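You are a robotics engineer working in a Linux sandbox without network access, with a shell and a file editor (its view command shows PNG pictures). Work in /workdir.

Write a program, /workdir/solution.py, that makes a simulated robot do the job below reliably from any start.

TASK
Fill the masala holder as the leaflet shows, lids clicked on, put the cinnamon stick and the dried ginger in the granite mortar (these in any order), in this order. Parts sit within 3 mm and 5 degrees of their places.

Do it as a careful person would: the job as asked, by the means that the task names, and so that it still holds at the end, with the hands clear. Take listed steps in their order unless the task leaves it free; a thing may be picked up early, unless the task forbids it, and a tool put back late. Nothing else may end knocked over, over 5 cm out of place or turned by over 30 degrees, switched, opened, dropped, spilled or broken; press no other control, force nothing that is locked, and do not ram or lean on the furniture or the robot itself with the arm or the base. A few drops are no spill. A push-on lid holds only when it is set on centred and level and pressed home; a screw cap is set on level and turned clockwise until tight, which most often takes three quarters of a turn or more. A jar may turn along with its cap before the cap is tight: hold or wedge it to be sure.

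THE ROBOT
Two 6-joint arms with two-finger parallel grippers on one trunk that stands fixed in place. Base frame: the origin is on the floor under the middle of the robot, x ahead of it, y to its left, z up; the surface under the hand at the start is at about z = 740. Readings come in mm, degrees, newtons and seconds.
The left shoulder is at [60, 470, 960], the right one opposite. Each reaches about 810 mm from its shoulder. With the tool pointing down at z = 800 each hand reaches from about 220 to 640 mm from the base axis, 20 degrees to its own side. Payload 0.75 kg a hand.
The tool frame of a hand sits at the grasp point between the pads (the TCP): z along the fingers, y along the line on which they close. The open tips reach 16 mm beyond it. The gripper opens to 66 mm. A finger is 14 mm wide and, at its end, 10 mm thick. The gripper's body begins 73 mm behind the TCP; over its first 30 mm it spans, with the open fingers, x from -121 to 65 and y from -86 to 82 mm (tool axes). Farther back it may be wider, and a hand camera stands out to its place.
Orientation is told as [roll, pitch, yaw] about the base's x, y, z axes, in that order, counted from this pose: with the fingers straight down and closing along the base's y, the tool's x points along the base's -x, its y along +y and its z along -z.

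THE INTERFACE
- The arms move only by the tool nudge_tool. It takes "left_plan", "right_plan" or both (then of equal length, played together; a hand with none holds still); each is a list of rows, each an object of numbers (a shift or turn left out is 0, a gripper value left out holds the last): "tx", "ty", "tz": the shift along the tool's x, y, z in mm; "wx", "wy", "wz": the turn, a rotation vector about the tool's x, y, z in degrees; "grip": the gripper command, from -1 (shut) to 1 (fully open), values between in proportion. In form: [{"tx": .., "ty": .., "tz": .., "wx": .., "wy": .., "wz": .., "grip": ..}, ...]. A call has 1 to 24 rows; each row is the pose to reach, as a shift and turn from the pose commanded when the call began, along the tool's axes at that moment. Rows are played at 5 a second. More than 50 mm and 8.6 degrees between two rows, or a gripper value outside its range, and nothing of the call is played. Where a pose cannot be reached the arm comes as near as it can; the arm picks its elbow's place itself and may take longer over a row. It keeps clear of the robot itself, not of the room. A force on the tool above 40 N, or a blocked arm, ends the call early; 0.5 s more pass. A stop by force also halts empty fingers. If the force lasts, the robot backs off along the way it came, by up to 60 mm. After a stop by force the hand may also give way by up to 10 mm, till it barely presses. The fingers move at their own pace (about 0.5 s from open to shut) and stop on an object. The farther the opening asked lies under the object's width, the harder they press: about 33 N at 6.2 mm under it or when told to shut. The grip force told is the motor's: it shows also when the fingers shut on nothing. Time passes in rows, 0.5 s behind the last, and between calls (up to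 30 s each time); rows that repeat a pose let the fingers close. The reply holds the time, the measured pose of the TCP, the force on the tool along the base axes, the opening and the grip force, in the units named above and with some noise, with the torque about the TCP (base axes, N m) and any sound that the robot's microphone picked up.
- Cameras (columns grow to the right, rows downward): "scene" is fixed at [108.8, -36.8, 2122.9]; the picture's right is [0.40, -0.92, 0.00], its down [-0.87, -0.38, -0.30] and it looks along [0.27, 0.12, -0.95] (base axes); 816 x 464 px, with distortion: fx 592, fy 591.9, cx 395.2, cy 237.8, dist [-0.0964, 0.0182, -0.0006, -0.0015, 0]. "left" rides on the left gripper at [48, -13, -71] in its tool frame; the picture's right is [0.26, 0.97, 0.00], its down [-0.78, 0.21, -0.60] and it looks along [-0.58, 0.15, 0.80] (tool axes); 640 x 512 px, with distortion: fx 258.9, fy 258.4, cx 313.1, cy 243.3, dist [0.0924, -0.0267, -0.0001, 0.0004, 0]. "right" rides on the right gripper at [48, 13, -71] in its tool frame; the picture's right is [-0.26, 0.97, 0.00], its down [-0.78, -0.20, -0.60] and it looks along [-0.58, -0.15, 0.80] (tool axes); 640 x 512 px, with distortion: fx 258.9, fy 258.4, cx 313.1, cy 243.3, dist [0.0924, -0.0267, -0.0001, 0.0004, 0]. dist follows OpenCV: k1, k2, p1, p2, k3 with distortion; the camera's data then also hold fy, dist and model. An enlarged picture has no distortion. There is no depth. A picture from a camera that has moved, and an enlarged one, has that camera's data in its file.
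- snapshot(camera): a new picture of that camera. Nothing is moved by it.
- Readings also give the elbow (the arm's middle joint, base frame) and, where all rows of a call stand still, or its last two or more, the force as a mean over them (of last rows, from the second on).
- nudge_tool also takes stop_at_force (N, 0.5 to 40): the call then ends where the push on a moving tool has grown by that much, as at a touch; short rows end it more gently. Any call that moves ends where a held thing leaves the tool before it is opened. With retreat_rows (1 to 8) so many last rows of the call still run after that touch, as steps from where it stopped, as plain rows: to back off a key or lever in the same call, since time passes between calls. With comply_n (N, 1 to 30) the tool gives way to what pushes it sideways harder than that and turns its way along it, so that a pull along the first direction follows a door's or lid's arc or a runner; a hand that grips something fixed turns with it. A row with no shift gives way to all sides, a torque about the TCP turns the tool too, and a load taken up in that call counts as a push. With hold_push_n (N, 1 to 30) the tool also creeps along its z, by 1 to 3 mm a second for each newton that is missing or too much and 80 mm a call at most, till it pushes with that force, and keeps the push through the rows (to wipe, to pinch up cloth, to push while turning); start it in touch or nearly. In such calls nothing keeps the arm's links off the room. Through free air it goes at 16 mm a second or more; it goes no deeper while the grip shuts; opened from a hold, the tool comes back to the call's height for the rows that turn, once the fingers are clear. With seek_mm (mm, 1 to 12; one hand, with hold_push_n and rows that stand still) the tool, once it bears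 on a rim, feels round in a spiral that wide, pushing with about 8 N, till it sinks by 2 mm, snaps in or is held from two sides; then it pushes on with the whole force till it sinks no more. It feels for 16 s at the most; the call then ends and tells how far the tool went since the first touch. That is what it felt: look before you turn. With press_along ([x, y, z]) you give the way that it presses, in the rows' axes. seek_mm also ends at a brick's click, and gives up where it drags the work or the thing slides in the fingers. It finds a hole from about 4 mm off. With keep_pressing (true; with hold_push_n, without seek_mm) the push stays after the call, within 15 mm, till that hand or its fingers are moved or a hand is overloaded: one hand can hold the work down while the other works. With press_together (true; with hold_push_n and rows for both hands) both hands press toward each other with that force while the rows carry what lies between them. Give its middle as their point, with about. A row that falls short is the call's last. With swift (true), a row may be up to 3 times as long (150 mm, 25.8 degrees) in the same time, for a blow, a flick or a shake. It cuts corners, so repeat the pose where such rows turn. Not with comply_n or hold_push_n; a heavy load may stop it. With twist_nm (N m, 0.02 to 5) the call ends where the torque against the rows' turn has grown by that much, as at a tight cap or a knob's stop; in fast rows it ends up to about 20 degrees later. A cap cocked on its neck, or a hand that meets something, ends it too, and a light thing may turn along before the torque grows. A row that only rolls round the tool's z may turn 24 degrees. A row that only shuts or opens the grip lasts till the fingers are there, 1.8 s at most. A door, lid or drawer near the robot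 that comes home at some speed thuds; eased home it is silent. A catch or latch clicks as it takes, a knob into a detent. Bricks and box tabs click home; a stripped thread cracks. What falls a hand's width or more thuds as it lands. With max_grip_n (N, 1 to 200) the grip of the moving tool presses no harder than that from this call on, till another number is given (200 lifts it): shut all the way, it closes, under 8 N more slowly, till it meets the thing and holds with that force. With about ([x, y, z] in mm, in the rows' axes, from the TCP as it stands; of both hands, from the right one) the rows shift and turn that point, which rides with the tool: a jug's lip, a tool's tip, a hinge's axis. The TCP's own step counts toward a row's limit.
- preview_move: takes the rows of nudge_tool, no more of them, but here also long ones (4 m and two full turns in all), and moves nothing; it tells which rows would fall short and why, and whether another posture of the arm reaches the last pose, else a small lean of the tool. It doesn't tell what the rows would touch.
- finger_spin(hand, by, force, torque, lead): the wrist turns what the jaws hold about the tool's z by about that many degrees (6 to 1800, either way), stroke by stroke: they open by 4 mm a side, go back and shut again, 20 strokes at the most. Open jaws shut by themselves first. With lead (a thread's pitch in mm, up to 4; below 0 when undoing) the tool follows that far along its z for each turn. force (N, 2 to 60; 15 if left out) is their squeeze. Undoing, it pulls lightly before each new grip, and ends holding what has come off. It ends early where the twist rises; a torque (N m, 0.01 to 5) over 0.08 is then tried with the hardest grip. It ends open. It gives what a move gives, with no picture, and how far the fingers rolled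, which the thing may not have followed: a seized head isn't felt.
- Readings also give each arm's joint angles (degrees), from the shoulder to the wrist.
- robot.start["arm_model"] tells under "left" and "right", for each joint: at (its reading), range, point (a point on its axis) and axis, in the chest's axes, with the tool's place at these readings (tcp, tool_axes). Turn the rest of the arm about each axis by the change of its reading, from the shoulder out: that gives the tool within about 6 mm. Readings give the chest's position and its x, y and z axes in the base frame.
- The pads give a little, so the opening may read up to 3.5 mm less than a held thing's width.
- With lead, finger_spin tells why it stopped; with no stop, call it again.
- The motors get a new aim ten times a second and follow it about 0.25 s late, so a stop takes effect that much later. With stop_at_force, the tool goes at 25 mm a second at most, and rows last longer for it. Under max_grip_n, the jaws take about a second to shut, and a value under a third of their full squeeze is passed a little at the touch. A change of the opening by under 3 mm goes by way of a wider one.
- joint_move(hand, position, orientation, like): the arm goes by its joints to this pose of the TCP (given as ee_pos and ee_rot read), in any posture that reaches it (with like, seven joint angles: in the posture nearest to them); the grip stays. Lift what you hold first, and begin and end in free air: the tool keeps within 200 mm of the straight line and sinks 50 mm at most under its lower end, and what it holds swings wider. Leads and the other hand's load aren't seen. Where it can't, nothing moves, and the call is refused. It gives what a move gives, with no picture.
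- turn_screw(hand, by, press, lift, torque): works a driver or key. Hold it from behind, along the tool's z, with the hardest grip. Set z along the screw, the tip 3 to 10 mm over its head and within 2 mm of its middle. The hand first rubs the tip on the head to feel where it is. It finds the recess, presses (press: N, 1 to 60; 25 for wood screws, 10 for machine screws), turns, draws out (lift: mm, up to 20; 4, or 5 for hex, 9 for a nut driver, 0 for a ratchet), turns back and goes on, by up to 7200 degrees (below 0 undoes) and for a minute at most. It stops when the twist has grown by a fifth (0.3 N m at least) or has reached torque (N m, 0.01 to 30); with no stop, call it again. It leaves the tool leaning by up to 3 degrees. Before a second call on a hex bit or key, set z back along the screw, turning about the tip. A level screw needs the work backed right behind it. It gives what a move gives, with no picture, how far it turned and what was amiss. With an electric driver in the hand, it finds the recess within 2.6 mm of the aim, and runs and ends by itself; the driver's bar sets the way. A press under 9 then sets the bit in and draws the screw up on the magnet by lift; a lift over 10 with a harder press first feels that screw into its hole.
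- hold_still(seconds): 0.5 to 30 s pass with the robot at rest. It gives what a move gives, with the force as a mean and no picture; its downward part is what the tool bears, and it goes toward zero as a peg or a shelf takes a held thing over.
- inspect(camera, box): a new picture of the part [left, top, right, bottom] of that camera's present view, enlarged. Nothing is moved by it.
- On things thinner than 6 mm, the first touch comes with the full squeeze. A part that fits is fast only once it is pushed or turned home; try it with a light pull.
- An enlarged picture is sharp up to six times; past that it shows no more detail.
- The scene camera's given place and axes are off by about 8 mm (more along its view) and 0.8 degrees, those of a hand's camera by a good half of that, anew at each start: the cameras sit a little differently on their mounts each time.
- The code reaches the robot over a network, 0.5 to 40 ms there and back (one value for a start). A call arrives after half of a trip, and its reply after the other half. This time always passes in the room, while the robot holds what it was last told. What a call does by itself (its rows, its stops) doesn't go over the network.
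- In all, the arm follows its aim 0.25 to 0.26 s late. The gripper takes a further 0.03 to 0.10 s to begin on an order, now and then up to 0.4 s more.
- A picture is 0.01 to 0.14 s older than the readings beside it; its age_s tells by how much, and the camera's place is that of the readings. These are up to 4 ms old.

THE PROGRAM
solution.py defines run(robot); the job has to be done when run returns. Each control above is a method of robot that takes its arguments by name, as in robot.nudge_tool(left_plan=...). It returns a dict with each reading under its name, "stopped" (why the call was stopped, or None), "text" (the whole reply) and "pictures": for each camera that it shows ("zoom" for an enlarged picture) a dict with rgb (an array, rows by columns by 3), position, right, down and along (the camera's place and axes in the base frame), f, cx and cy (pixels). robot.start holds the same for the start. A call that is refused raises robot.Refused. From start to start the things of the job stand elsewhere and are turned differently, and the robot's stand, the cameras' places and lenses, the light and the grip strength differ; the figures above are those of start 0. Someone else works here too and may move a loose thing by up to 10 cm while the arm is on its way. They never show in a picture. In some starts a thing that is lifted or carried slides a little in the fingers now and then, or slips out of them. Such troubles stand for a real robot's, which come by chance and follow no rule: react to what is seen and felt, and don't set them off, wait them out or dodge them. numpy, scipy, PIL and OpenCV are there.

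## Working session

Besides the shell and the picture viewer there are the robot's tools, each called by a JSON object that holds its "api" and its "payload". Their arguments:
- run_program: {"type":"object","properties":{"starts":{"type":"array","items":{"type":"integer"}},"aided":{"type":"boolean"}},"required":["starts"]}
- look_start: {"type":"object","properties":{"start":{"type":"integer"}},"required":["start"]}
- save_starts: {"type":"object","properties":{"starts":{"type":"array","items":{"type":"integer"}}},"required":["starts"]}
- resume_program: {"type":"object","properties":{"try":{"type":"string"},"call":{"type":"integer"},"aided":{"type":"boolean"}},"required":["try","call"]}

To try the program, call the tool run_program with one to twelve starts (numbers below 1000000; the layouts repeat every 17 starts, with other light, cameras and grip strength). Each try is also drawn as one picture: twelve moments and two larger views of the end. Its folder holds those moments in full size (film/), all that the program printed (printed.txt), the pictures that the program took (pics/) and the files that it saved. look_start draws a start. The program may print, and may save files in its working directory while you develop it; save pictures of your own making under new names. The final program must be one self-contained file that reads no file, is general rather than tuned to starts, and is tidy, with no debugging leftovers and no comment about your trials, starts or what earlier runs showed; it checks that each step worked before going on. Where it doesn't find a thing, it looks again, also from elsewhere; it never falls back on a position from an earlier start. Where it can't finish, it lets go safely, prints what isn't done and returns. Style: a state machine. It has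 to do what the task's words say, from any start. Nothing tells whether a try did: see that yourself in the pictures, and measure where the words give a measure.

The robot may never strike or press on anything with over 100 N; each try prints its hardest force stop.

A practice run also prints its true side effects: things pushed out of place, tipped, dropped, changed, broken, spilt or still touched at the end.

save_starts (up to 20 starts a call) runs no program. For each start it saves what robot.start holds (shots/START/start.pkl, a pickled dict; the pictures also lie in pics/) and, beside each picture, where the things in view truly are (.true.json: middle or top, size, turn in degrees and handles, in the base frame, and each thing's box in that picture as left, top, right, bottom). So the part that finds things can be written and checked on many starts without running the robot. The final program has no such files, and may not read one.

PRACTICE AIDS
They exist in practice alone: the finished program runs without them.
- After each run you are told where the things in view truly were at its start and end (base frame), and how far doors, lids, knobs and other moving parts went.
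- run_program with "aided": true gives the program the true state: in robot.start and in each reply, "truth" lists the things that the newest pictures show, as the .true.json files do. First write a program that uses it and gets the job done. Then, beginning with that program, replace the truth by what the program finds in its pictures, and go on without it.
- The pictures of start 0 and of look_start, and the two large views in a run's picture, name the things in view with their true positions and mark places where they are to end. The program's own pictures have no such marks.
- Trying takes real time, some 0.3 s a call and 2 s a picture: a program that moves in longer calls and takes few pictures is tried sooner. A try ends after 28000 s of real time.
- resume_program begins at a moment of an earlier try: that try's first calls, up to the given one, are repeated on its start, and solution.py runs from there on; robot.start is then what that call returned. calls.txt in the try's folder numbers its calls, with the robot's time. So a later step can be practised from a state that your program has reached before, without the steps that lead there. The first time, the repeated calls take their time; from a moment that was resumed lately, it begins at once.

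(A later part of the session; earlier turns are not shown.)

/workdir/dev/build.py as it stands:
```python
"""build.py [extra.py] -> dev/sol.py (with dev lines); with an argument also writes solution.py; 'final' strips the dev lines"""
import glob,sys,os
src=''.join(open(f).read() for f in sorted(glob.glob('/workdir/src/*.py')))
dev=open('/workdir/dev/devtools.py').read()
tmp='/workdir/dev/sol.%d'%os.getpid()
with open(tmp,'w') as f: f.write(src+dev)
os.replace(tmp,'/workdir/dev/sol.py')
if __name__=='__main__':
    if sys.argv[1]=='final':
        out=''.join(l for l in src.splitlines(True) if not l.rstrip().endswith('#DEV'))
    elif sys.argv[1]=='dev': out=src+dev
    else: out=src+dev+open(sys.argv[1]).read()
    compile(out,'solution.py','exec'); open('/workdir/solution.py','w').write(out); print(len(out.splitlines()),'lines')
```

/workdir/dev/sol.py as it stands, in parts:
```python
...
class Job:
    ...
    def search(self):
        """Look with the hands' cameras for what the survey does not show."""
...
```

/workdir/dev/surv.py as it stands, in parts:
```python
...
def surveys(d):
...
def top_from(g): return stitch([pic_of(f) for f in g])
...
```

{"api": "run_program", "payload": {"starts": [1003,1004,1005,1006,1011,1013,1014,1016]}}

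```text
start 1003: the program ran to its end; ended at 783 s after 639 calls; force stops 0; side effects: none; picture: runs/029_start1003/film.png
truly, at the start (base frame, mm): teak masala holder middle [499.0, 66.0, 756.0], turned -90.0 degrees; clove tin middle [389.0, 362.0, 772.0], turned -88.0 degrees; cardamom tin middle [310.0, 316.0, 772.0], turned 137.0 degrees; pepper tin middle [567.0, 404.0, 772.0], turned -119.0 degrees; tea leaf tin middle [318.0, 58.0, 772.0], turned -107.0 degrees; granite mortar middle [452.0, -243.0, 773.0], turned 107.0 degrees; granite pestle middle [571.0, -214.0, 760.0], turned -90.0 degrees; wooden scoop middle [321.0, -157.0, 755.0], turned -95.0 degrees; steel tin lid middle [654.0, 162.0, 753.0], turned 120.0 degrees; steel tin lid middle [444.0, 501.0, 751.0], turned -99.0 degrees; steel tin lid middle [652.0, 403.0, 753.0], turned 110.0 degrees; steel tin lid middle [558.0, 564.0, 747.0], turned -8.0 degrees; cinnamon stick middle [584.0, 295.0, 754.0], turned 70.0 degrees; dried ginger middle [335.0, 166.0, 754.0], turned -42.0 degrees; cream work board middle [484.0, 66.0, 745.0], turned -90.0 degrees
truly, at the end (base frame, mm): teak masala holder middle [497.0, 66.0, 756.0], turned -90.0 degrees; clove tin middle [562.0, 187.0, 780.0], turned -100.0 degrees; cardamom tin middle [563.0, 107.0, 780.0], turned 72.0 degrees; pepper tin middle [563.0, 26.0, 780.0], turned 165.0 degrees; tea leaf tin middle [562.0, -54.0, 780.0], turned -132.0 degrees; granite mortar middle [450.0, 151.0, 781.0], turned 54.0 degrees; granite pestle middle [474.0, -10.0, 768.0], turned -90.0 degrees; wooden scoop middle [422.0, -9.0, 763.0], turned -90.0 degrees; steel tin lid middle [562.0, 187.0, 803.0], turned 178.0 degrees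; steel tin lid middle [562.0, -54.0, 803.0], turned -179.0 degrees; steel tin lid middle [563.0, 26.0, 803.0], turned 75.0 degrees; steel tin lid middle [563.0, 107.0, 803.0], turned -56.0 degrees; cinnamon stick middle [450.0, 150.0, 779.0], turned -39.0 degrees; dried ginger middle [453.0, 150.0, 795.0], turned -40.0 degrees

start 1004: the program ran to its end; ended at 912 s after 729 calls; force stops 0; side effects: none; picture: runs/029_start1004/film.png
truly, at the start (base frame, mm): teak masala holder middle [497.0, -32.0, 756.0], turned -90.0 degrees; clove tin middle [356.0, 126.0, 772.0], turned 179.0 degrees; cardamom tin middle [346.0, 354.0, 772.0], turned -101.0 degrees; pepper tin middle [449.0, 235.0, 772.0], turned -141.0 degrees; tea leaf tin middle [645.0, 370.0, 772.0], turned -52.0 degrees; granite mortar middle [458.0, -310.0, 773.0], turned -16.0 degrees; granite pestle middle [570.0, -312.0, 760.0], turned -90.0 degrees; wooden scoop middle [325.0, -292.0, 755.0], turned 118.0 degrees; steel tin lid middle [539.0, 358.0, 753.0], turned 80.0 degrees; steel tin lid middle [721.0, 291.0, 747.0], turned -3.0 degrees; steel tin lid middle [685.0, 120.0, 751.0], turned -29.0 degrees; steel tin lid middle [455.0, 375.0, 753.0], turned -97.0 degrees; cinnamon stick middle [309.0, 268.0, 754.0], turned -96.0 degrees; dried ginger middle [322.0, -185.0, 754.0], turned -2.0 degrees; cream work board middle [482.0, -32.0, 745.0], turned -90.0 degrees
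truly, at the end (base frame, mm): teak masala holder middle [497.0, -32.0, 756.0], turned -90.0 degrees; clove tin middle [561.0, 89.0, 780.0], turned 162.0 degrees; cardamom tin middle [562.0, 8.0, 780.0], turned -21.0 degrees; pepper tin middle [562.0, -72.0, 780.0], turned 138.0 degrees; tea leaf tin middle [564.0, -151.0, 780.0], turned -121.0 degrees; granite mortar middle [451.0, 53.0, 781.0], turned -16.0 degrees; granite pestle middle [477.0, -104.0, 768.0], turned -90.0 degrees; wooden scoop middle [424.0, -105.0, 763.0], turned -90.0 degrees; steel tin lid middle [561.0, 89.0, 803.0], turned 56.0 degrees; steel tin lid middle [564.0, -151.0, 803.0], turned -64.0 degrees; steel tin lid middle [562.0, 8.0, 803.0], turned -65.0 degrees; steel tin lid middle [562.0, -72.0, 803.0], turned -134.0 degrees; cinnamon stick middle [462.0, 64.0, 785.0], turned -46.0 degrees; dried ginger middle [450.0, 51.0, 779.0], turned 132.0 degrees

start 1005: the program ran to its end; ended at 497 s after 273 calls; force stops 0; side effects: none; picture: runs/029_start1005/film.png
truly, at the start (base frame, mm): teak masala holder middle [447.0, 68.0, 756.0], turned -90.0 degrees; clove tin middle [503.0, 519.0, 766.0], turned 74.0 degrees; cardamom tin middle [282.0, 269.0, 772.0], turned -125.0 degrees; pepper tin middle [358.0, 310.0, 772.0], turned 145.0 degrees; tea leaf tin middle [646.0, 408.0, 766.0], turned -73.0 degrees; granite mortar middle [426.0, -265.0, 773.0], turned -141.0 degrees; granite pestle middle [520.0, -212.0, 760.0], turned -90.0 degrees; wooden scoop middle [303.0, -249.0, 755.0], turned 33.0 degrees; steel tin lid middle [541.0, 432.0, 753.0], turned 4.0 degrees; steel tin lid middle [534.0, 286.0, 753.0], turned 97.0 degrees; steel tin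 lid middle [635.0, 253.0, 751.0], turned 153.0 degrees; steel tin lid middle [369.0, 479.0, 753.0], turned 40.0 degrees; cinnamon stick middle [599.0, 136.0, 754.0], turned -13.0 degrees; dried ginger middle [379.0, -147.0, 754.0], turned 128.0 degrees; cream work board middle [432.0, 68.0, 745.0], turned -90.0 degrees
truly, at the end (base frame, mm): teak masala holder middle [447.0, 68.0, 756.0], turned -90.0 degrees; clove tin middle [513.0, 188.0, 780.0], turned 44.0 degrees; cardamom tin middle [512.0, 108.0, 780.0], turned -150.0 degrees; pepper tin middle [512.0, 29.0, 780.0], turned 69.0 degrees; tea leaf tin middle [680.0, 249.0, 773.0], turned -88.0 degrees; granite mortar middle [426.0, -265.0, 773.0], turned -141.0 degrees; granite pestle middle [520.0, -212.0, 760.0], turned -90.0 degrees; wooden scoop middle [303.0, -249.0, 755.0], turned 33.0 degrees; steel tin lid middle [541.0, 432.0, 753.0], turned 4.0 degrees; steel tin lid middle [534.0, 286.0, 753.0], turned 97.0 degrees; steel tin lid middle [635.0, 253.0, 751.0], turned 153.0 degrees; steel tin lid middle [369.0, 479.0, 753.0], turned 40.0 degrees; cinnamon stick middle [599.0, 136.0, 754.0], turned -13.0 degrees; dried ginger middle [379.0, -147.0, 754.0], turned 128.0 degrees
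Setback: stopped in row 24 (left hand): the held thing left the tool; the commanded pose is now the measured one
Setback: no way is seen to get the tea tin in its well
Setback: no way is seen to get the tea tin in its well
Setback: no way is seen to get the tea tin in its well
Setback: no way is seen to get the tea tin in its well
Setback: no way is seen to get the tea tin in its well
Setback: no way is seen to get the tea tin in its well
Setback: no way is seen to get the tea tin in its well
Setback: no way is seen to get the tea tin in its well
Not done: tea tin in its well
Not done: lid on the clove tin
Not done: lid on the cardamom tin
Not done: lid on the pepper tin
Not done: lid on the tea tin
Not done: mortar in its recess
Not done: pestle in its slot
Not done: scoop in its slot
Not done: cinnamon in the mortar
Not done: ginger in the mortar

start 1006: the program ran to its end; ended at 796 s after 626 calls; force stops 0; side effects: none; picture: runs/029_start1006/film.png
truly, at the start (base frame, mm): teak masala holder middle [497.0, 18.0, 756.0], turned -90.0 degrees; clove tin middle [371.0, 235.0, 772.0], turned 60.0 degrees; cardamom tin middle [333.0, 70.0, 772.0], turned 66.0 degrees; pepper tin middle [360.0, 386.0, 772.0], turned -15.0 degrees; tea leaf tin middle [355.0, 155.0, 772.0], turned -95.0 degrees; granite mortar middle [477.0, -334.0, 773.0], turned -130.0 degrees; granite pestle middle [570.0, -262.0, 760.0], turned -90.0 degrees; wooden scoop middle [328.0, -285.0, 755.0], turned -68.0 degrees; steel tin lid middle [724.0, 267.0, 747.0], turned -129.0 degrees; steel tin lid middle [519.0, 447.0, 752.0], turned -17.0 degrees; steel tin lid middle [682.0, 92.0, 751.0], turned 22.0 degrees; steel tin lid middle [562.0, 257.0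, 753.0], turned 125.0 degrees; cinnamon stick middle [382.0, 312.0, 754.0], turned -164.0 degrees; dried ginger middle [306.0, 272.0, 754.0], turned -140.0 degrees; cream work board middle [482.0, 18.0, 745.0], turned -90.0 degrees
truly, at the end (base frame, mm): teak masala holder middle [497.0, 18.0, 756.0], turned -90.0 degrees; clove tin middle [562.0, 139.0, 780.0], turned 83.0 degrees; cardamom tin middle [562.0, 59.0, 780.0], turned 115.0 degrees; pepper tin middle [563.0, -21.0, 780.0], turned 56.0 degrees; tea leaf tin middle [562.0, -102.0, 780.0], turned -103.0 degrees; granite mortar middle [451.0, 105.0, 781.0], turned -22.0 degrees; granite pestle middle [475.0, -58.0, 768.0], turned -90.0 degrees; wooden scoop middle [422.0, -57.0, 763.0], turned -90.0 degrees; steel tin lid middle [563.0, -21.0, 803.0], turned -156.0 degrees; steel tin lid middle [562.0, -102.0, 803.0], turned -105.0 degrees; steel tin lid middle [562.0, 139.0, 803.0], turned 78.0 degrees; steel tin lid middle [562.0, 59.0, 803.0], turned 129.0 degrees; cinnamon stick middle [453.0, 107.0, 779.0], turned 140.0 degrees; dried ginger middle [452.0, 104.0, 795.0], turned 130.0 degrees
Setback: stopped in row 8 (right hand): the held thing left the tool; the commanded pose is now the measured one

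start 1011: the program ran to its end; ended at 862 s after 688 calls; force stops 0; side effects: none; picture: runs/029_start1011/film.png
truly, at the start (base frame, mm): teak masala holder middle [507.0, -44.0, 756.0], turned -90.0 degrees; clove tin middle [318.0, 127.0, 772.0], turned 178.0 degrees; cardamom tin middle [538.0, 458.0, 766.0], turned -74.0 degrees; pepper tin middle [436.0, 388.0, 770.0], turned 169.0 degrees; tea leaf tin middle [694.0, 76.0, 769.0], turned -119.0 degrees; granite mortar middle [475.0, -339.0, 773.0], turned -160.0 degrees; granite pestle middle [581.0, -324.0, 760.0], turned -90.0 degrees; wooden scoop middle [355.0, -227.0, 755.0], turned 113.0 degrees; steel tin lid middle [513.0, 289.0, 753.0], turned -9.0 degrees; steel tin lid middle [489.0, 189.0, 753.0], turned 137.0 degrees; steel tin lid middle [655.0, 331.0, 753.0], turned 54.0 degrees; steel tin lid middle [662.0, 190.0, 753.0], turned -102.0 degrees; cinnamon stick middle [377.0, 191.0, 754.0], turned -138.0 degrees; dried ginger middle [364.0, -66.0, 754.0], turned 20.0 degrees; cream work board middle [492.0, -44.0, 745.0], turned -90.0 degrees
truly, at the end (base frame, mm): teak masala holder middle [507.0, -44.0, 756.0], turned -90.0 degrees; clove tin middle [571.0, 77.0, 780.0], turned -126.0 degrees; cardamom tin middle [572.0, -3.0, 780.0], turned -25.0 degrees; pepper tin middle [574.0, -83.0, 780.0], turned 96.0 degrees; tea leaf tin middle [574.0, -163.0, 780.0], turned 146.0 degrees; granite mortar middle [461.0, 40.0, 781.0], turned -147.0 degrees; granite pestle middle [486.0, -118.0, 768.0], turned -90.0 degrees; wooden scoop middle [434.0, -118.0, 763.0], turned -90.0 degrees; steel tin lid middle [574.0, -83.0, 803.0], turned -38.0 degrees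; steel tin lid middle [574.0, -163.0, 803.0], turned 124.0 degrees; steel tin lid middle [571.0, 77.0, 803.0], turned 30.0 degrees; steel tin lid middle [572.0, -3.0, 803.0], turned -120.0 degrees; cinnamon stick middle [470.0, 37.0, 790.0], turned 135.0 degrees; dried ginger middle [460.0, 40.0, 779.0], turned 50.0 degrees
Setback: the pepper tin is not where it was

start 1013: the program ran to its end; ended at 656 s after 520 calls; force stops 0; side effects: none; picture: runs/029_start1013/film.png
truly, at the start (base frame, mm): teak masala holder middle [553.0, -13.0, 756.0], turned -5.0 degrees; clove tin middle [562.0, 154.0, 772.0], turned 42.0 degrees; cardamom tin middle [658.0, 170.0, 772.0], turned -115.0 degrees; pepper tin middle [468.0, 263.0, 772.0], turned -168.0 degrees; tea leaf tin middle [716.0, 350.0, 766.0], turned 150.0 degrees; granite mortar middle [335.0, -270.0, 773.0], turned 170.0 degrees; granite pestle middle [570.0, -262.0, 760.0], turned -90.0 degrees; wooden scoop middle [454.0, -343.0, 755.0], turned 96.0 degrees; steel tin lid middle [335.0, 240.0, 753.0], turned 82.0 degrees; steel tin lid middle [397.0, 335.0, 753.0], turned -11.0 degrees; steel tin lid middle [643.0, 259.0, 753.0], turned -6.0 degrees; steel tin lid middle [460.0, 419.0, 753.0], turned 50.0 degrees; cinnamon stick middle [348.0, 172.0, 754.0], turned -79.0 degrees; dried ginger middle [516.0, -167.0, 754.0], turned 157.0 degrees; cream work board middle [482.0, 18.0, 745.0], turned -90.0 degrees
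truly, at the end (base frame, mm): teak masala holder middle [513.0, -26.0, 756.0], turned 3.0 degrees; clove tin middle [389.0, 33.0, 780.0], turned 31.0 degrees; cardamom tin middle [469.0, 37.0, 780.0], turned -136.0 degrees; pepper tin middle [550.0, 41.0, 780.0], turned -143.0 degrees; tea leaf tin middle [630.0, 48.0, 780.0], turned 134.0 degrees; granite mortar middle [432.0, -77.0, 781.0], turned 179.0 degrees; granite pestle middle [570.0, -262.0, 760.0], turned -90.0 degrees; wooden scoop middle [454.0, -343.0, 755.0], turned 96.0 degrees; steel tin lid middle [389.0, 33.0, 803.0], turned 89.0 degrees; steel tin lid middle [469.0, 37.0, 803.0], turned -15.0 degrees; steel tin lid middle [630.0, 48.0, 803.0], turned 8.0 degrees; steel tin lid middle [550.0, 41.0, 803.0], turned 92.0 degrees; cinnamon stick middle [348.0, 172.0, 754.0], turned -79.0 degrees; dried ginger middle [417.0, -204.0, 754.0], turned -149.0 degrees
Setback: no way is seen to get the pestle in its slot
Setback: no way is seen to get the pestle in its slot
Setback: no way is seen to get the pestle in its slot
Setback: no way is seen to get the pestle in its slot
Setback: no way is seen to get the pestle in its slot
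Setback: no way is seen to get the pestle in its slot
Setback: no way is seen to get the pestle in its slot
Setback: no way is seen to get the pestle in its slot
Not done: pestle in its slot
Not done: scoop in its slot
Not done: cinnamon in the mortar
Not done: ginger in the mortar

start 1014: the program ran to its end; ended at 905 s after 674 calls; force stops 0; side effects: none; picture: runs/029_start1014/film.png
truly, at the start (base frame, mm): teak masala holder middle [494.0, 2.0, 756.0], turned -91.0 degrees; clove tin middle [423.0, 272.0, 772.0], turned 155.0 degrees; cardamom tin middle [346.0, 218.0, 772.0], turned -18.0 degrees; pepper tin middle [523.0, 234.0, 772.0], turned 180.0 degrees; tea leaf tin middle [657.0, 154.0, 772.0], turned -131.0 degrees; granite mortar middle [323.0, -263.0, 773.0], turned -9.0 degrees; granite pestle middle [561.0, -280.0, 760.0], turned -91.0 degrees; wooden scoop middle [614.0, -290.0, 755.0], turned -93.0 degrees; steel tin lid middle [562.0, 425.0, 753.0], turned 153.0 degrees; steel tin lid middle [418.0, 429.0, 753.0], turned -7.0 degrees; steel tin lid middle [597.0, 249.0, 753.0], turned 94.0 degrees; steel tin lid middle [650.0, 57.0, 753.0], turned -175.0 degrees; cinnamon stick middle [312.0, 0.0, 754.0], turned -141.0 degrees; dried ginger middle [637.0, -80.0, 754.0], turned 21.0 degrees; cream work board middle [479.0, 2.0, 745.0], turned -91.0 degrees
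truly, at the end (base frame, mm): teak masala holder middle [493.0, 2.0, 756.0], turned -91.0 degrees; clove tin middle [562.0, 122.0, 780.0], turned 149.0 degrees; cardamom tin middle [560.0, 42.0, 780.0], turned -96.0 degrees; pepper tin middle [558.0, -40.0, 780.0], turned -126.0 degrees; tea leaf tin middle [558.0, -120.0, 780.0], turned 110.0 degrees; granite mortar middle [450.0, 88.0, 781.0], turned -84.0 degrees; granite pestle middle [471.0, -71.0, 768.0], turned -91.0 degrees; wooden scoop middle [418.0, -70.0, 763.0], turned -92.0 degrees; steel tin lid middle [558.0, -120.0, 803.0], turned 63.0 degrees; steel tin lid middle [562.0, 122.0, 803.0], turned -103.0 degrees; steel tin lid middle [560.0, 42.0, 803.0], turned 75.0 degrees; steel tin lid middle [558.0, -40.0, 803.0], turned 179.0 degrees; cinnamon stick middle [450.0, 88.0, 779.0], turned 135.0 degrees; dried ginger middle [450.0, 88.0, 795.0], turned 132.0 degrees
Setback: the pepper tin is not where it was

start 1016: the program ran to its end; ended at 457 s after 329 calls; force stops 0; side effects: none; picture: runs/029_start1016/film.png
truly, at the start (base frame, mm): teak masala holder middle [509.0, 77.0, 756.0], turned -96.0 degrees; clove tin middle [410.0, 407.0, 772.0], turned -20.0 degrees; cardamom tin middle [614.0, 387.0, 772.0], turned -79.0 degrees; pepper tin middle [307.0, 424.0, 772.0], turned -133.0 degrees; tea leaf tin middle [696.0, 117.0, 766.0], turned 90.0 degrees; granite mortar middle [461.0, -234.0, 773.0], turned 116.0 degrees; granite pestle middle [570.0, -212.0, 760.0], turned -90.0 degrees; wooden scoop middle [363.0, -210.0, 755.0], turned 90.0 degrees; steel tin lid middle [544.0, 490.0, 753.0], turned 46.0 degrees; steel tin lid middle [684.0, 249.0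, 751.0], turned 48.0 degrees; steel tin lid middle [541.0, 329.0, 753.0], turned 168.0 degrees; steel tin lid middle [699.0, 415.0, 747.0], turned -125.0 degrees; cinnamon stick middle [335.0, 64.0, 754.0], turned 40.0 degrees; dried ginger middle [324.0, 195.0, 754.0], turned 64.0 degrees; cream work board middle [482.0, 68.0, 745.0], turned -90.0 degrees
truly, at the end (base frame, mm): teak masala holder middle [509.0, 77.0, 756.0], turned -96.0 degrees; clove tin middle [587.0, 190.0, 780.0], turned -52.0 degrees; cardamom tin middle [579.0, 110.0, 780.0], turned -105.0 degrees; pepper tin middle [570.0, 31.0, 780.0], turned -77.0 degrees; tea leaf tin middle [660.0, -10.0, 768.0], turned 6.0 degrees; granite mortar middle [461.0, -234.0, 773.0], turned 116.0 degrees; granite pestle middle [570.0, -212.0, 760.0], turned -90.0 degrees; wooden scoop middle [363.0, -210.0, 755.0], turned 90.0 degrees; steel tin lid middle [544.0, 490.0, 753.0], turned 46.0 degrees; steel tin lid middle [684.0, 249.0, 751.0], turned 48.0 degrees; steel tin lid middle [541.0, 329.0, 753.0], turned 168.0 degrees; steel tin lid middle [699.0, 415.0, 747.0], turned -125.0 degrees; cinnamon stick middle [335.0, 64.0, 754.0], turned 40.0 degrees; dried ginger middle [324.0, 195.0, 754.0], turned 64.0 degrees
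Setback: stopped in row 16 (left hand): the held thing left the tool; the commanded pose is now the measured one
Setback: no way is seen to get the tea tin in its well
Setback: no way is seen to get the tea tin in its well
Setback: no way is seen to get the tea tin in its well
Setback: no way is seen to get the tea tin in its well
Setback: no way is seen to get the tea tin in its well
Setback: no way is seen to get the tea tin in its well
Setback: no way is seen to get the tea tin in its well
Setback: no way is seen to get the tea tin in its well
Not done: tea tin in its well
Not done: lid on the clove tin
Not done: lid on the cardamom tin
Not done: lid on the pepper tin
Not done: lid on the tea tin
Not done: mortar in its recess
Not done: pestle in its slot
Not done: scoop in its slot
Not done: cinnamon in the mortar
Not done: ginger in the mortar
```

```bash
cd /workdir; grep -n -B22 -A8 "SETBACK Stopped" runs/029_start1005/out.txt | cut -c1-260; echo ------; grep -n -B22 -A8 "SETBACK Stopped" runs/029_start1016/out.txt | cut -c1-260
```

```text
20- 178.7 aim
21-    in hand [ 0.4   0.01  0.57 -0.31  0.55 -0.02] support 0.84 140 width 43.2
22-    holder [-1.12 -1.34 -2.66 -0.19  0.19 -0.02] support 1.00 151
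23- 178.7 insert
24-    trimmed [ 0.5  0.1 13.4] 0.3 [2.4, -1.5, 3.0] []
25-    entered [ 0.6 -1.   7.8] 0.4 [2.9, -1.8, 2.2] []
26-    down [ 1.  -1.2  2.9] 0.3 [-1.9, 2.6, 0.5] []
27- 188.1 release
28- 192.0 check
29-    check [-0.52 -0.54 -0.59] lean 0.3 yaw 45.0 support 0.73 123 holder 0.99 180 []
30- 192.0 survey
31-    48 holder [433.96  67.68] -90.2 mor(412,-265,746/0) clo(492,519,740/0) tea(634,406,740/1) car(270,269,746/0) lid(528,431,746/0) lid(521,285,746/0) lid(357,479,746/0) lid(621,252,745/6) pes(506,-216,746/0) sco(289,-250,746/0) cin(587,136,746/0) gin(366,-
32- 198.0 choose
33-    tea left to tea tin in its well tilt 35 effort 4.8 
34- 198.0 approach
35-    found [-0.42 -0.62 -2.44] lean 1.1 (0.8) yaw 0.0 support 0.86 0.82 128
36- 209.5 grasp
37-    found [ 0.48 -0.77  0.36] lean 0.9 (1.1) yaw 0.0 support 0.82 0.76 131
38-    at [-1.11  1.22 -0.35] dz 0.9 q2 48.2 q5 36.3
39-    width 43.6 24.4
40- 215.1 carry
41-    STOP time_s: 220.7 | left_ee_pos: [622.5, 151.0, 864.1] | left_ee_rot: [3.3, -34.3, -58.1] | left_wrist_force: [5.2, -1.7, -0.6] | left_moment: [0.02, 0.04, -0.03] | left_gripper_width: 0.0 | left_finger_force: 19.3 | left_joint angles: [25.0, 46.7, 0.0
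42:SETBACK Stopped('stopped in row 24 (left hand): the held thing left the tool; the commanded pose is now the measured one') 
43- 220.7 recover
44- 224.8 survey
45-    60 holder [433.96  67.68] -90.2 mor(412,-265,746/0) clo(492,519,740/0) car(270,269,746/0) tea!(678,-252,740/0) lid(528,431,746/0) lid(521,285,746/0) lid(357,479,746/0) lid(621,252,745/6) pes(506,-216,746/0) sco(289,-250,746/0) cin(587,136,746/0) gin(366
46- 231.1 choose
47-    cardamom left to cardamom tin in its well tilt 0 effort 1.2 
48- 231.1 approach
49-    found [ 0.12 -0.21 -0.46] lean 0.2 (0.0) yaw -0.0 support 0.77 0.75 128
50- 248.8 grasp
------
1-   0.0 wake
2-  12.9 survey
3-    14 holder [508.2   80.57] -96.6 mor(458,-230,746/0) tea(696,119,740/1) clo(412,412,746/0) car(616,390,746/0) pep(309,430,746/0) lid(542,332,746/0) lid(700,417,741/2) lid(683,251,744/8) lid(546,492,746/12) pes(566,-209,746/0) sco(360,-205,746/0) cin(334,6
4-  12.9 calibrate
5-    fingers [-7.09  1.14  4.29 -0.24 -0.13  0.19] support 0.98 115
6-    left 7 worst 1.1 offsets [-0.53 -0.24  0.24  0.35 -1.19  1.93] base [-0.24  6.31  0.29  0.03 -0.27 -0.  ] mount [ 1.03 -2.84 -7.77  0.25 -0.19 -0.02]
7-    fingers [ 7.9   0.64 -8.77  0.26  0.06 -0.4 ] support 0.97 114
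8-    right 7 worst 2.7 offsets [ 0.17  0.35 -0.5  -1.59  2.67 -0.12] base [4.63 6.79 1.4  0.04 0.11 0.  ] mount [ 1.01  0.35 11.21 -0.01  0.23  0.16]
9- 124.6 survey
10-    42 holder [508.2   80.57] -96.6 mor(458,-230,746/0) tea(696,119,740/1) clo(412,412,746/0) pep(309,430,746/0) car(616,390,746/0) lid(542,332,746/0) lid(700,417,741/2) lid(683,251,744/8) lid(546,492,746/12) pes(566,-209,746/0) sco(360,-205,746/0) cin(334,
11- 129.6 choose
12-    tea left to tea tin in its well tilt 48 effort 9.2 
13- 129.6 approach
14-    found [ 0.77 -1.08 -2.21] lean 0.2 (0.8) yaw 0.0 support 0.80 0.77 122
15- 148.1 grasp
16-    found [-0.6   0.14 -0.22] lean 0.3 (0.2) yaw -0.0 support 0.82 0.78 125
17-    at [ 1.05 -0.59 -0.66] dz -0.3 q2 64.8 q5 21.1
18-    width 43.3 32.4
19- 153.3 carry
20-    STOP time_s: 157.0 | left_ee_pos: [605.0, 3.1, 846.4] | left_ee_rot: [-2.9, -47.3, -36.6] | left_wrist_force: [-1.6, 2.0, 0.2] | left_moment: [-0.04, 0.0, -0.03] | left_gripper_width: 0.0 | left_finger_force: 25.4 | left_joint angles: [40.6, 57.2, 0.0, 
21:SETBACK Stopped('stopped in row 16 (left hand): the held thing left the tool; the commanded pose is now the measured one') 
22- 157.0 recover
23- 160.8 survey
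24-    58 holder [508.2   80.57] -96.6 mor(458,-230,746/0) clo(412,412,746/0) car(616,390,746/0) pep(309,430,746/0) tea!(658,-7,746/0) lid(542,332,746/0) lid(700,417,741/2) lid(683,251,744/7) lid(546,492,746/12) pes(566,-209,746/0) sco(360,-205,746/0) cin(334,
25- 167.1 choose
26-    pepper left to pepper tin in its well tilt 30 effort 4.8 
27- 167.1 approach
28-    found [ 0.55 -1.6  -0.97] lean 0.2 (0.0) yaw -0.0 support 0.89 0.85 151
29- 183.5 grasp
```

```bash
cd /workdir && grep -n -E "holder \[|to |pulled|SETB" runs/029_start1013/out.txt | grep -v support | cut -c1-200 | sed -n '1,12p;26,44p'
```

```text
3:    11 holder [550.89 -20.04] -5.0 mor(331,-276,746/0) tea(716,342,740/0) car(657,163,746/0) clo(561,147,746/0) pep(468,257,746/0) lid(642,251,746/0) lid(460,413,746/0) lid(397,329,746/0) lid(334,23
10:    36 holder [550.89 -20.04] -5.0 mor(331,-276,746/0) tea(716,342,740/0) car(657,163,746/0) clo(561,147,746/0) pep(468,257,746/0) lid(642,251,746/0) lid(397,329,746/0) lid(460,413,746/0) lid(334,2
12:    ginger right to None tilt 0 effort 4.6 
26:    50 holder [550.89 -20.04] -5.0 mor(331,-276,746/0) tea(716,342,740/0) car(657,163,746/0) clo(561,147,746/0) pep(468,257,746/0) lid(642,251,746/0) lid(334,235,746/0) lid(397,329,746/0) lid(460,4
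30:    pulled [-61.06 -27.38   2.65] [-65.24 -29.05   0.  ] [511.36 -35.57] 5.916631299927608
32:    62 holder [510.88 -33.52] 2.8 mor(331,-276,746/0) tea(716,342,740/0) car(657,163,746/0) clo(561,147,746/0) pep(468,257,746/0) lid(642,251,746/0) lid(397,329,746/0) lid(460,413,746/0) lid(334,23
34:    tea left to tea tin in its well tilt 39 effort 5.3 
53:    77 holder [510.17 -32.73] 3.1 mor(331,-276,746/0) car(657,163,746/0) clo(561,147,746/0) pep(468,257,746/0) lid(642,252,746/0) lid(460,413,746/0) lid(397,329,746/0) lid(334,235,746/0) pes(805,26
55:    pepper left to pepper tin in its well tilt 24 effort 2.7 
74:    92 holder [510.18 -32.74] 3.1 mor(331,-276,746/0) car(657,163,746/0) clo(561,147,746/0) lid(642,252,746/0) lid(460,413,746/0) lid(334,235,746/0) lid(397,329,746/0) pes(805,267,740/0) sco(450,-3
76:    cardamom left to cardamom tin in its well tilt 24 effort 2.7 
95:    107 holder [510.17 -32.75] 3.1 mor(331,-276,746/0) clo(561,147,746/0) lid(642,252,746/0) lid(460,413,746/0) lid(334,235,746/0) lid(397,329,746/0) pes(805,267,740/0) sco(450,-351,746/0) cin(348,
244:    208 holder [510.59 -32.8 ] 3.2 pes(805,267,740/0) sco(450,-351,746/0) cin(348,166,746/0) gin(413,-209,746/0)
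246:SETBACK Setback('no way is seen to get the pestle in its slot') 
249:    219 holder [510.59 -32.8 ] 3.2 pes(805,267,740/0) sco(450,-351,746/0) cin(348,166,746/0) gin(413,-209,746/0)
251:SETBACK Setback('no way is seen to get the pestle in its slot') 
254:    230 holder [510.59 -32.8 ] 3.2 pes(805,267,740/0) sco(450,-351,746/0) cin(348,166,746/0) gin(413,-208,746/0)
256:SETBACK Setback('no way is seen to get the pestle in its slot') 
259:    241 holder [510.59 -32.8 ] 3.2 pes(805,267,740/0) sco(450,-351,746/0) cin(348,166,746/0) gin(413,-208,746/0)
261:SETBACK Setback('no way is seen to get the pestle in its slot') 
264:    252 holder [510.59 -32.8 ] 3.2 pes(805,267,740/0) sco(450,-351,746/0) cin(348,166,746/0) gin(413,-209,746/0)
266:SETBACK Setback('no way is seen to get the pestle in its slot') 
269:    263 holder [510.59 -32.8 ] 3.2 pes(805,267,740/0) sco(450,-351,746/0) cin(348,166,746/0) gin(413,-209,746/0)
271:SETBACK Setback('no way is seen to get the pestle in its slot') 
274:    274 holder [510.59 -32.8 ] 3.2 pes(805,267,740/0) sco(450,-351,746/0) cin(348,166,746/0) gin(413,-209,746/0)
276:SETBACK Setback('no way is seen to get the pestle in its slot') 
279:    285 holder [510.59 -32.8 ] 3.2 pes(805,267,740/0) sco(450,-351,746/0) cin(348,166,746/0) gin(413,-209,746/0)
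```

```bash
cd /workdir && grep -n -E "holder \[" runs/029_start1013/out.txt | grep -v support | cut -c1-420 | sed -n '1,5p' | sed 's/.*lid/lid/'; cat dev/surv.py; ls runs/029_start1005 runs/029_start1005/film; sed -n '45p' runs/029_start1005/out.txt; grep -n "tea" runs/029_start1005/out.txt | grep -o "tea!*([^)]*)" | tr '\n' ' '
```

```text
lid(334,235,746/0) pes(805,267,740/0) sco(448,-351,746/0) cin(348,166,746/0) gin(514,-173,746/0)
lid(334,235,746/0) pes(805,267,740/0) sco(450,-351,746/0) cin(348,166,746/0) gin(514,-173,746/0)
lid(460,413,746/0) pes(805,267,740/0) sco(450,-351,746/0) cin(348,166,746/0) gin(413,-208,746/0)
lid(334,235,746/0) pes(805,267,740/0) sco(450,-351,746/0) cin(348,166,746/0) gin(413,-209,746/0)
lid(334,235,746/0) pes(805,267,740/0) sco(450,-351,746/0) cin(348,166,746/0) gin(413,-209,746/0)
"""top views of a run's surveys"""
import build
from sol import *
from u import *
import glob,os,json
def pic_of(f):
    j=json.load(open(f[:-4]+'.json')); j['rgb']=cv2.imread(f)[:,:,::-1].copy(); return Picture.of(j)
def surveys(d):
    files=sorted(glob.glob(d+'/pics/*zoom*.png'),key=lambda f:int(os.path.basename(f).split('_')[0]))
    groups=[]; last=-5
    for f in files:
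        c=int(os.path.basename(f).split('_')[0])
        if c!=last+1: groups.append([])
        groups[-1].append(f); last=c
    n=len(groups[0]); out=[]
    for g in groups: out+=[g[i:i+n] for i in range(0,len(g),n)]
    return out
def call_of(g): return int(os.path.basename(g[0]).split('_')[0])
def top_from(g): return stitch([pic_of(f) for f in g])
def mark(im,top,pts,col):
    for u,v in top.project(pts): cv2.circle(im,(int(u*16),int(v*16)),12,col,-1,cv2.LINE_AA,4)
runs/029_start1005:
calls.txt
film
film.png
log.pkl
out.txt
pics
printed.txt
solution.py

runs/029_start1005/film:
00_0s.png
01_32s.png
02_52s.png
03_78s.png
04_108s.png
05_138s.png
06_186s.png
07_221s.png
08_278s.png
09_349s.png
10_416s.png
11_497s.png
    60 holder [433.96  67.68] -90.2 mor(412,-265,746/0) clo(492,519,740/0) car(270,269,746/0) tea!(678,-252,740/0) lid(528,431,746/0) lid(521,285,746/0) lid(357,479,746/0) lid(621,252,745/6) pes(506,-216,746/0) sco(289,-250,746/0) cin(587,136,746/0) gin(366,-149,746/0)
tea(633,406,740/1) tea(634,406,740/1) tea(634,406,740/1) tea!(678,-252,740/0) tea!(724,-311,740/0) tea!(685,-240,740/0) tea!(685,-240,740/0) tea!(685,-240,740/0) tea!(685,-240,740/0) tea!(685,-240,740/0) tea!(685,-240,740/0) tea!(685,-240,740/0) tea!(685,-240,740/0) tea!(685,-240,740/0) 
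```

View /workdir/runs/029_start1005/film.png

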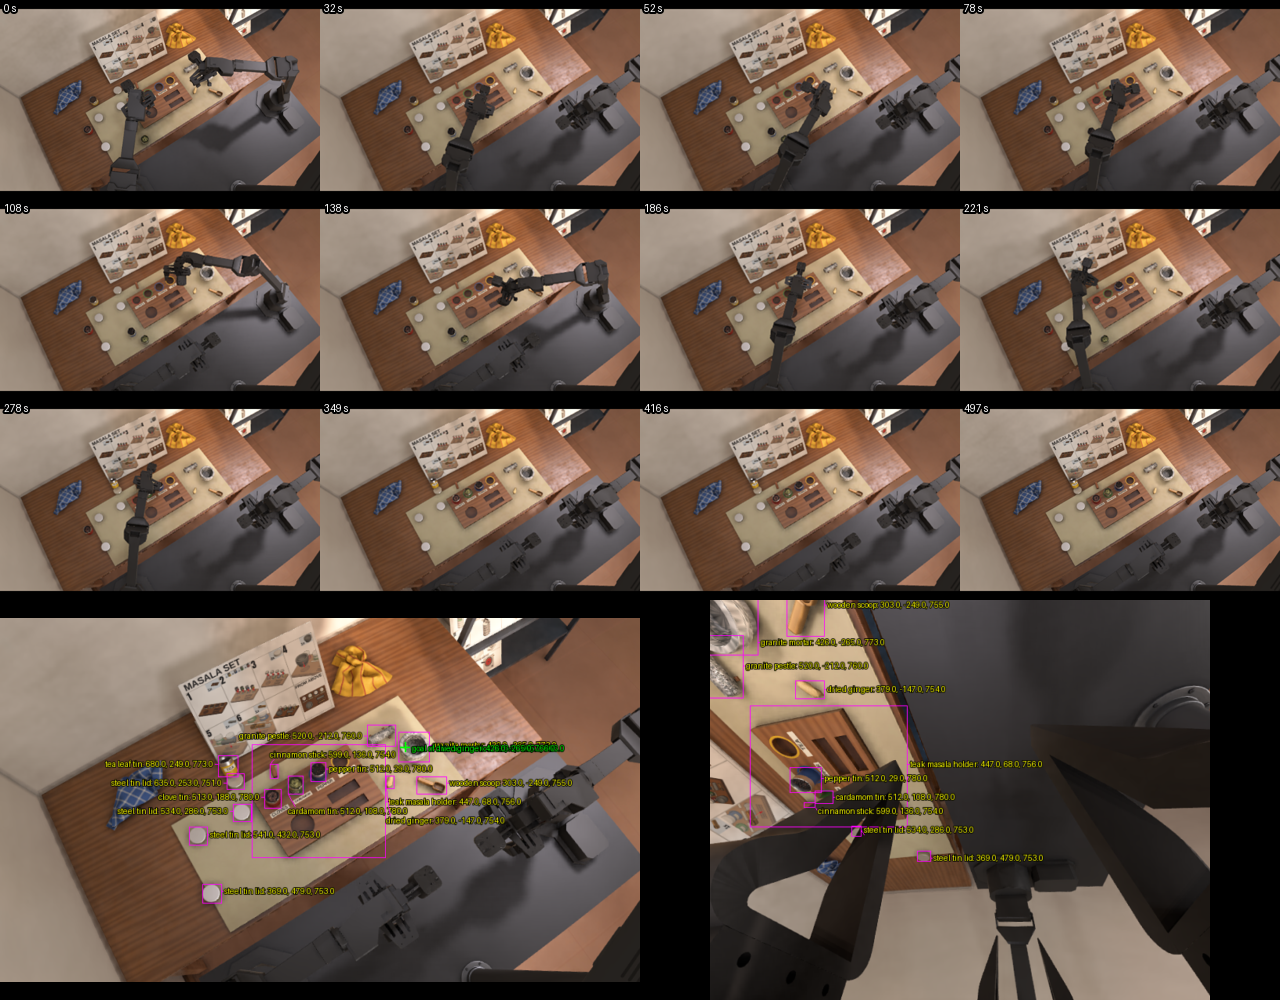

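```bash
cd /workdir && cat > /tmp/v.py <<'EOF'
from surv import *
ims=[]
for d,k in (('runs/029_start1005',4),('runs/029_start1016',3),('runs/029_start1013',0)):
    S=surveys(d); top=top_from(S[k]); im=top.rgb.copy()
    ims.append(im[:520])
cv2.imwrite('/tmp/m.png',np.vstack(ims)[:,:,::-1])
EOF
./py /tmp/v.py
```

```text
(no output)
```

View /tmp/m.png

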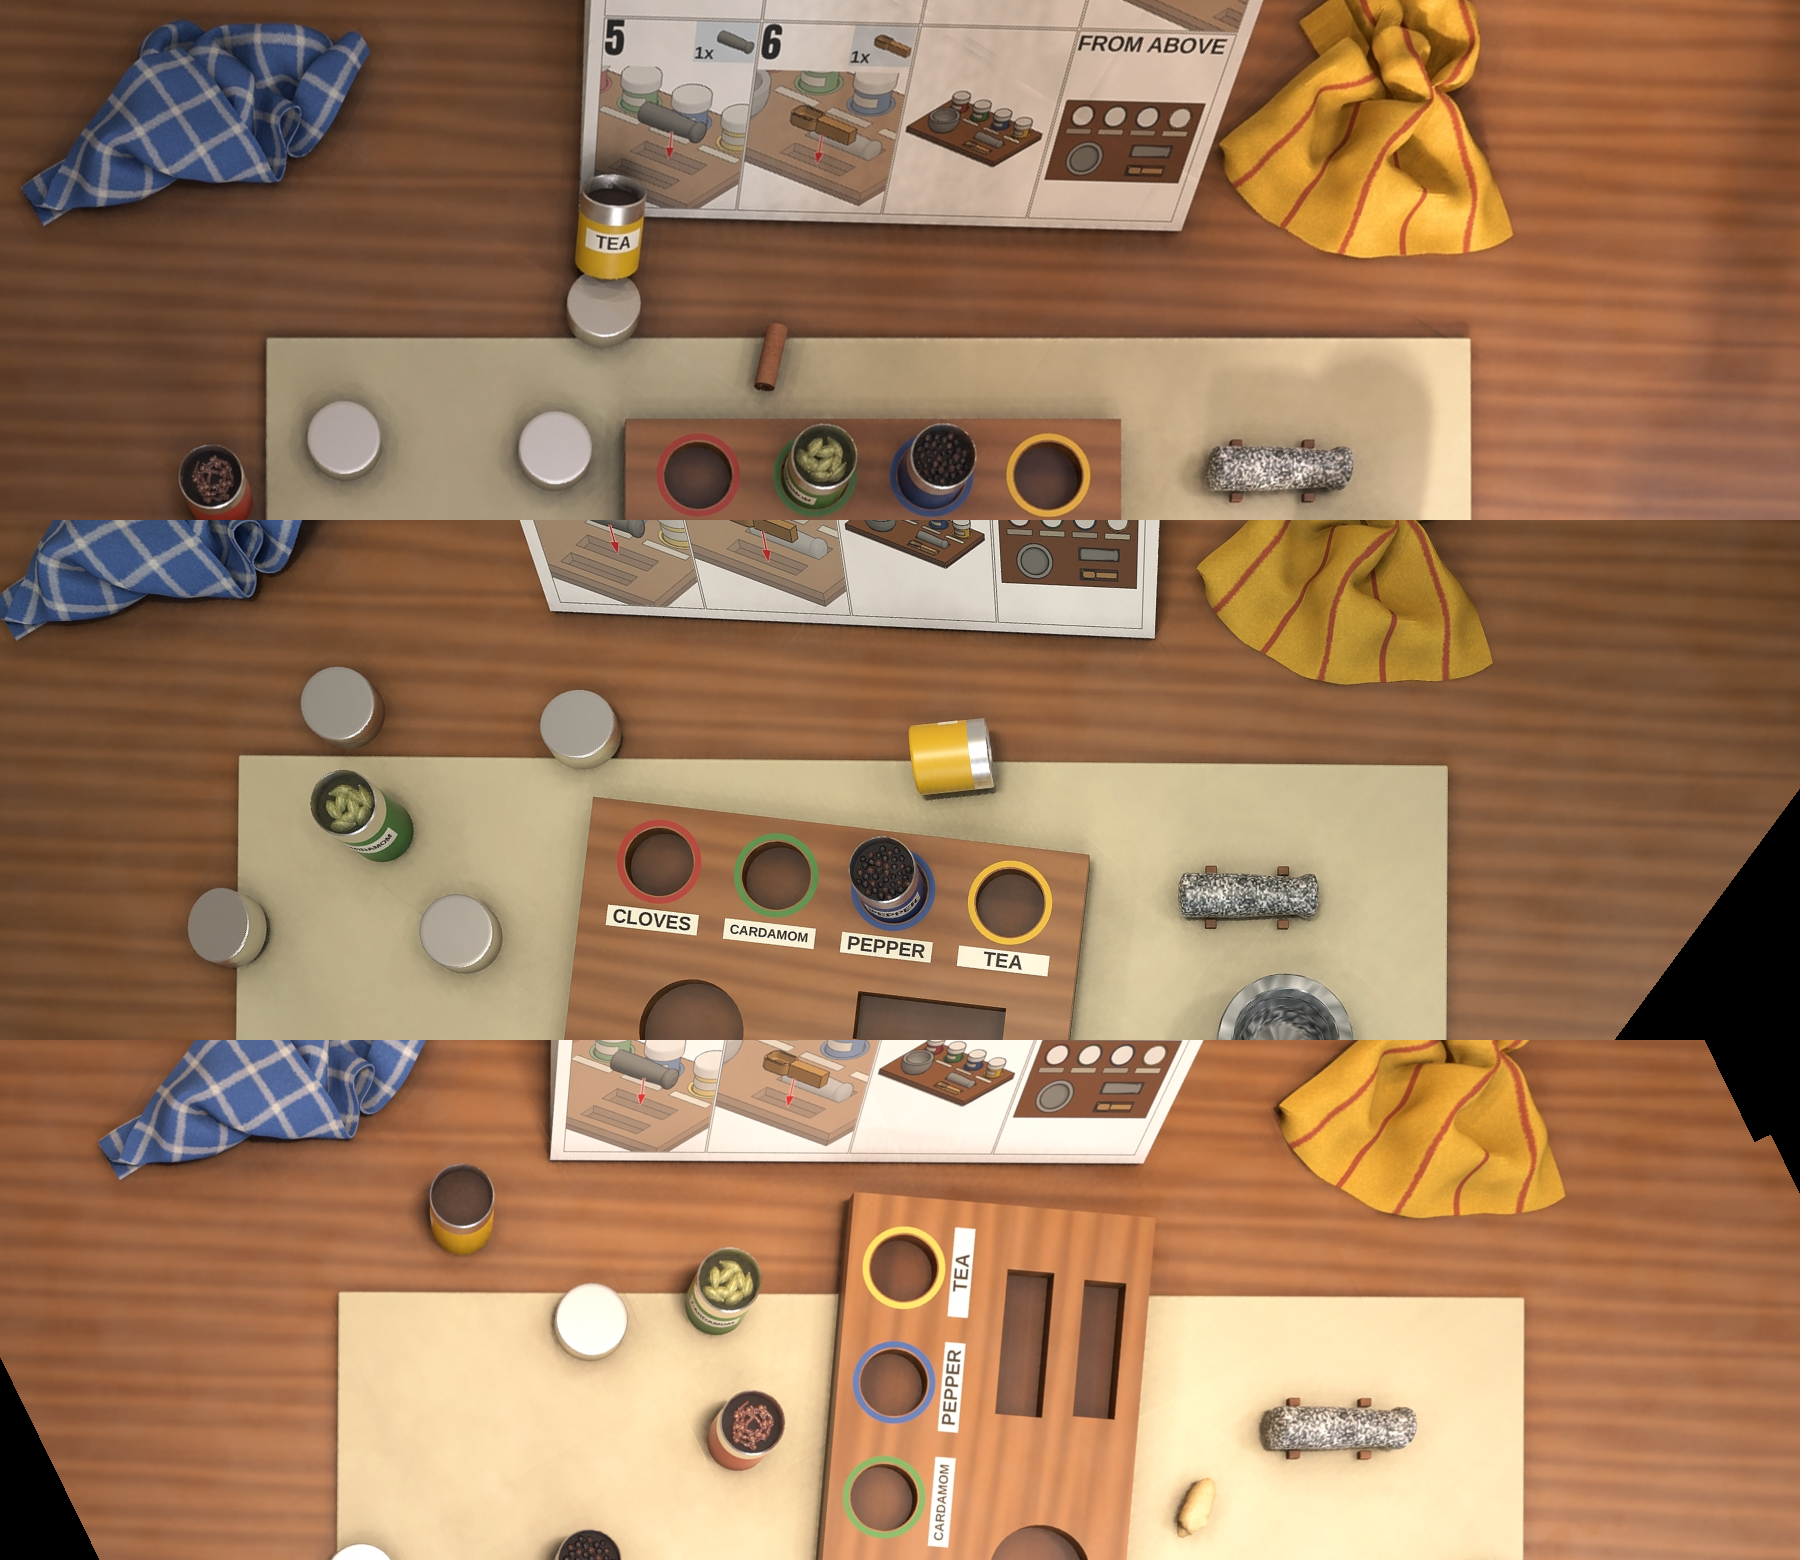

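```bash
cd /workdir && cat > dev/st_slips.py <<'EOF'
import glob,re,sys
n=0
for f in sorted(glob.glob('/workdir/runs/0*/out.txt')):
    run=f.split('/')[-2]
    if run<'016' or run[:3] in ('028',) or (len(sys.argv)>1 and run<sys.argv[1]): continue
    L=open(f).read().split('\n'); n+=1; carries=0; t0=0; mv=''; where=''
    for i,l in enumerate(L):
        if re.match(r'\s+\w+ (left|right) to ',l): mv=' '.join(l.split()[:2])+' '+' '.join(l.split()[-4:]); name=l.split()[0][:3]
        m=re.match(r'\s*([\d.]+) carry',l)
        if m: carries+=1; t0=float(m.group(1))
        if re.match(r'\s+\d+ holder \[',l): last=l
        if 'STOP' in l: stop=l
        if 'SETBACK' in l and ('left the tool' in l or 'slipped out' in l):
            t=float(re.search(r'[\d.]+',L[i+1]).group()); hand=mv.split()[1]
            nxt=next((x for x in L[i:] if re.match(r'\s+\d+ holder \[',x)),'')
            a=set(re.findall(name+r'!?\([^)]*\)',last)); b=set(re.findall(name+r'!?\([^)]*\)',nxt))
            print(run,mv,'#%d'%carries,'dt %.1f'%(t-t0),re.search(r'ee_pos: (\[[^]]*\])',stop).group(1) if 'left the tool' in l else '',' '.join(a-b),'->',' '.join(b-a))
print(n,'runs')
EOF
./py dev/st_slips.py
```

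```text
016_start3 pepper left tilt 39 effort 6.2 #2 dt 3.5 [445.3, 334.2, 802.1] pep(362,387,746/0) -> pep(424,385,746/0)
019_start58 mortar left tilt 39 effort 3.9 #14 dt 1.4 [401.3, -2.7, 868.9] mor(435,19,778/15) -> mor(426,10,773/9)
021_start44 mortar right tilt 0 effort 0.4 #11 dt 2.2 [58.0, 148.6, 1095.7] mor(333,-271,746/0) -> 
021_start45 clove left tilt 8 effort 1.2 #7 dt 2.9 [432.2, 259.9, 838.8] clo(422,268,746/0) -> clo(424,268,746/0)
027_start23 pepper right tilt 39 effort 5.9 #2 dt 2.2 [58.9, 147.5, 1096.6] pep(377,85,746/0) -> pep(375,68,746/0)
027_start43 pepper left tilt 16 effort 2.7 #1 dt 2.7 [290.5, 218.1, 823.6] pep(270,246,746/0) -> pep(267,240,746/0)
029_start1005 tea left tilt 35 effort 4.8 #2 dt 5.6 [622.5, 151.0, 864.1] tea(634,406,740/1) -> tea!(678,-252,740/0)
029_start1006 mortar right tilt 30 effort 10.7 #11 dt 2.3 [57.7, 148.3, 1094.9] mor(473,-331,746/0) -> mor(479,-334,746/0)
029_start1016 tea left tilt 48 effort 9.2 #1 dt 3.7 [605.0, 3.1, 846.4] tea(696,119,740/1) -> tea!(658,-7,746/0)
55 runs
```

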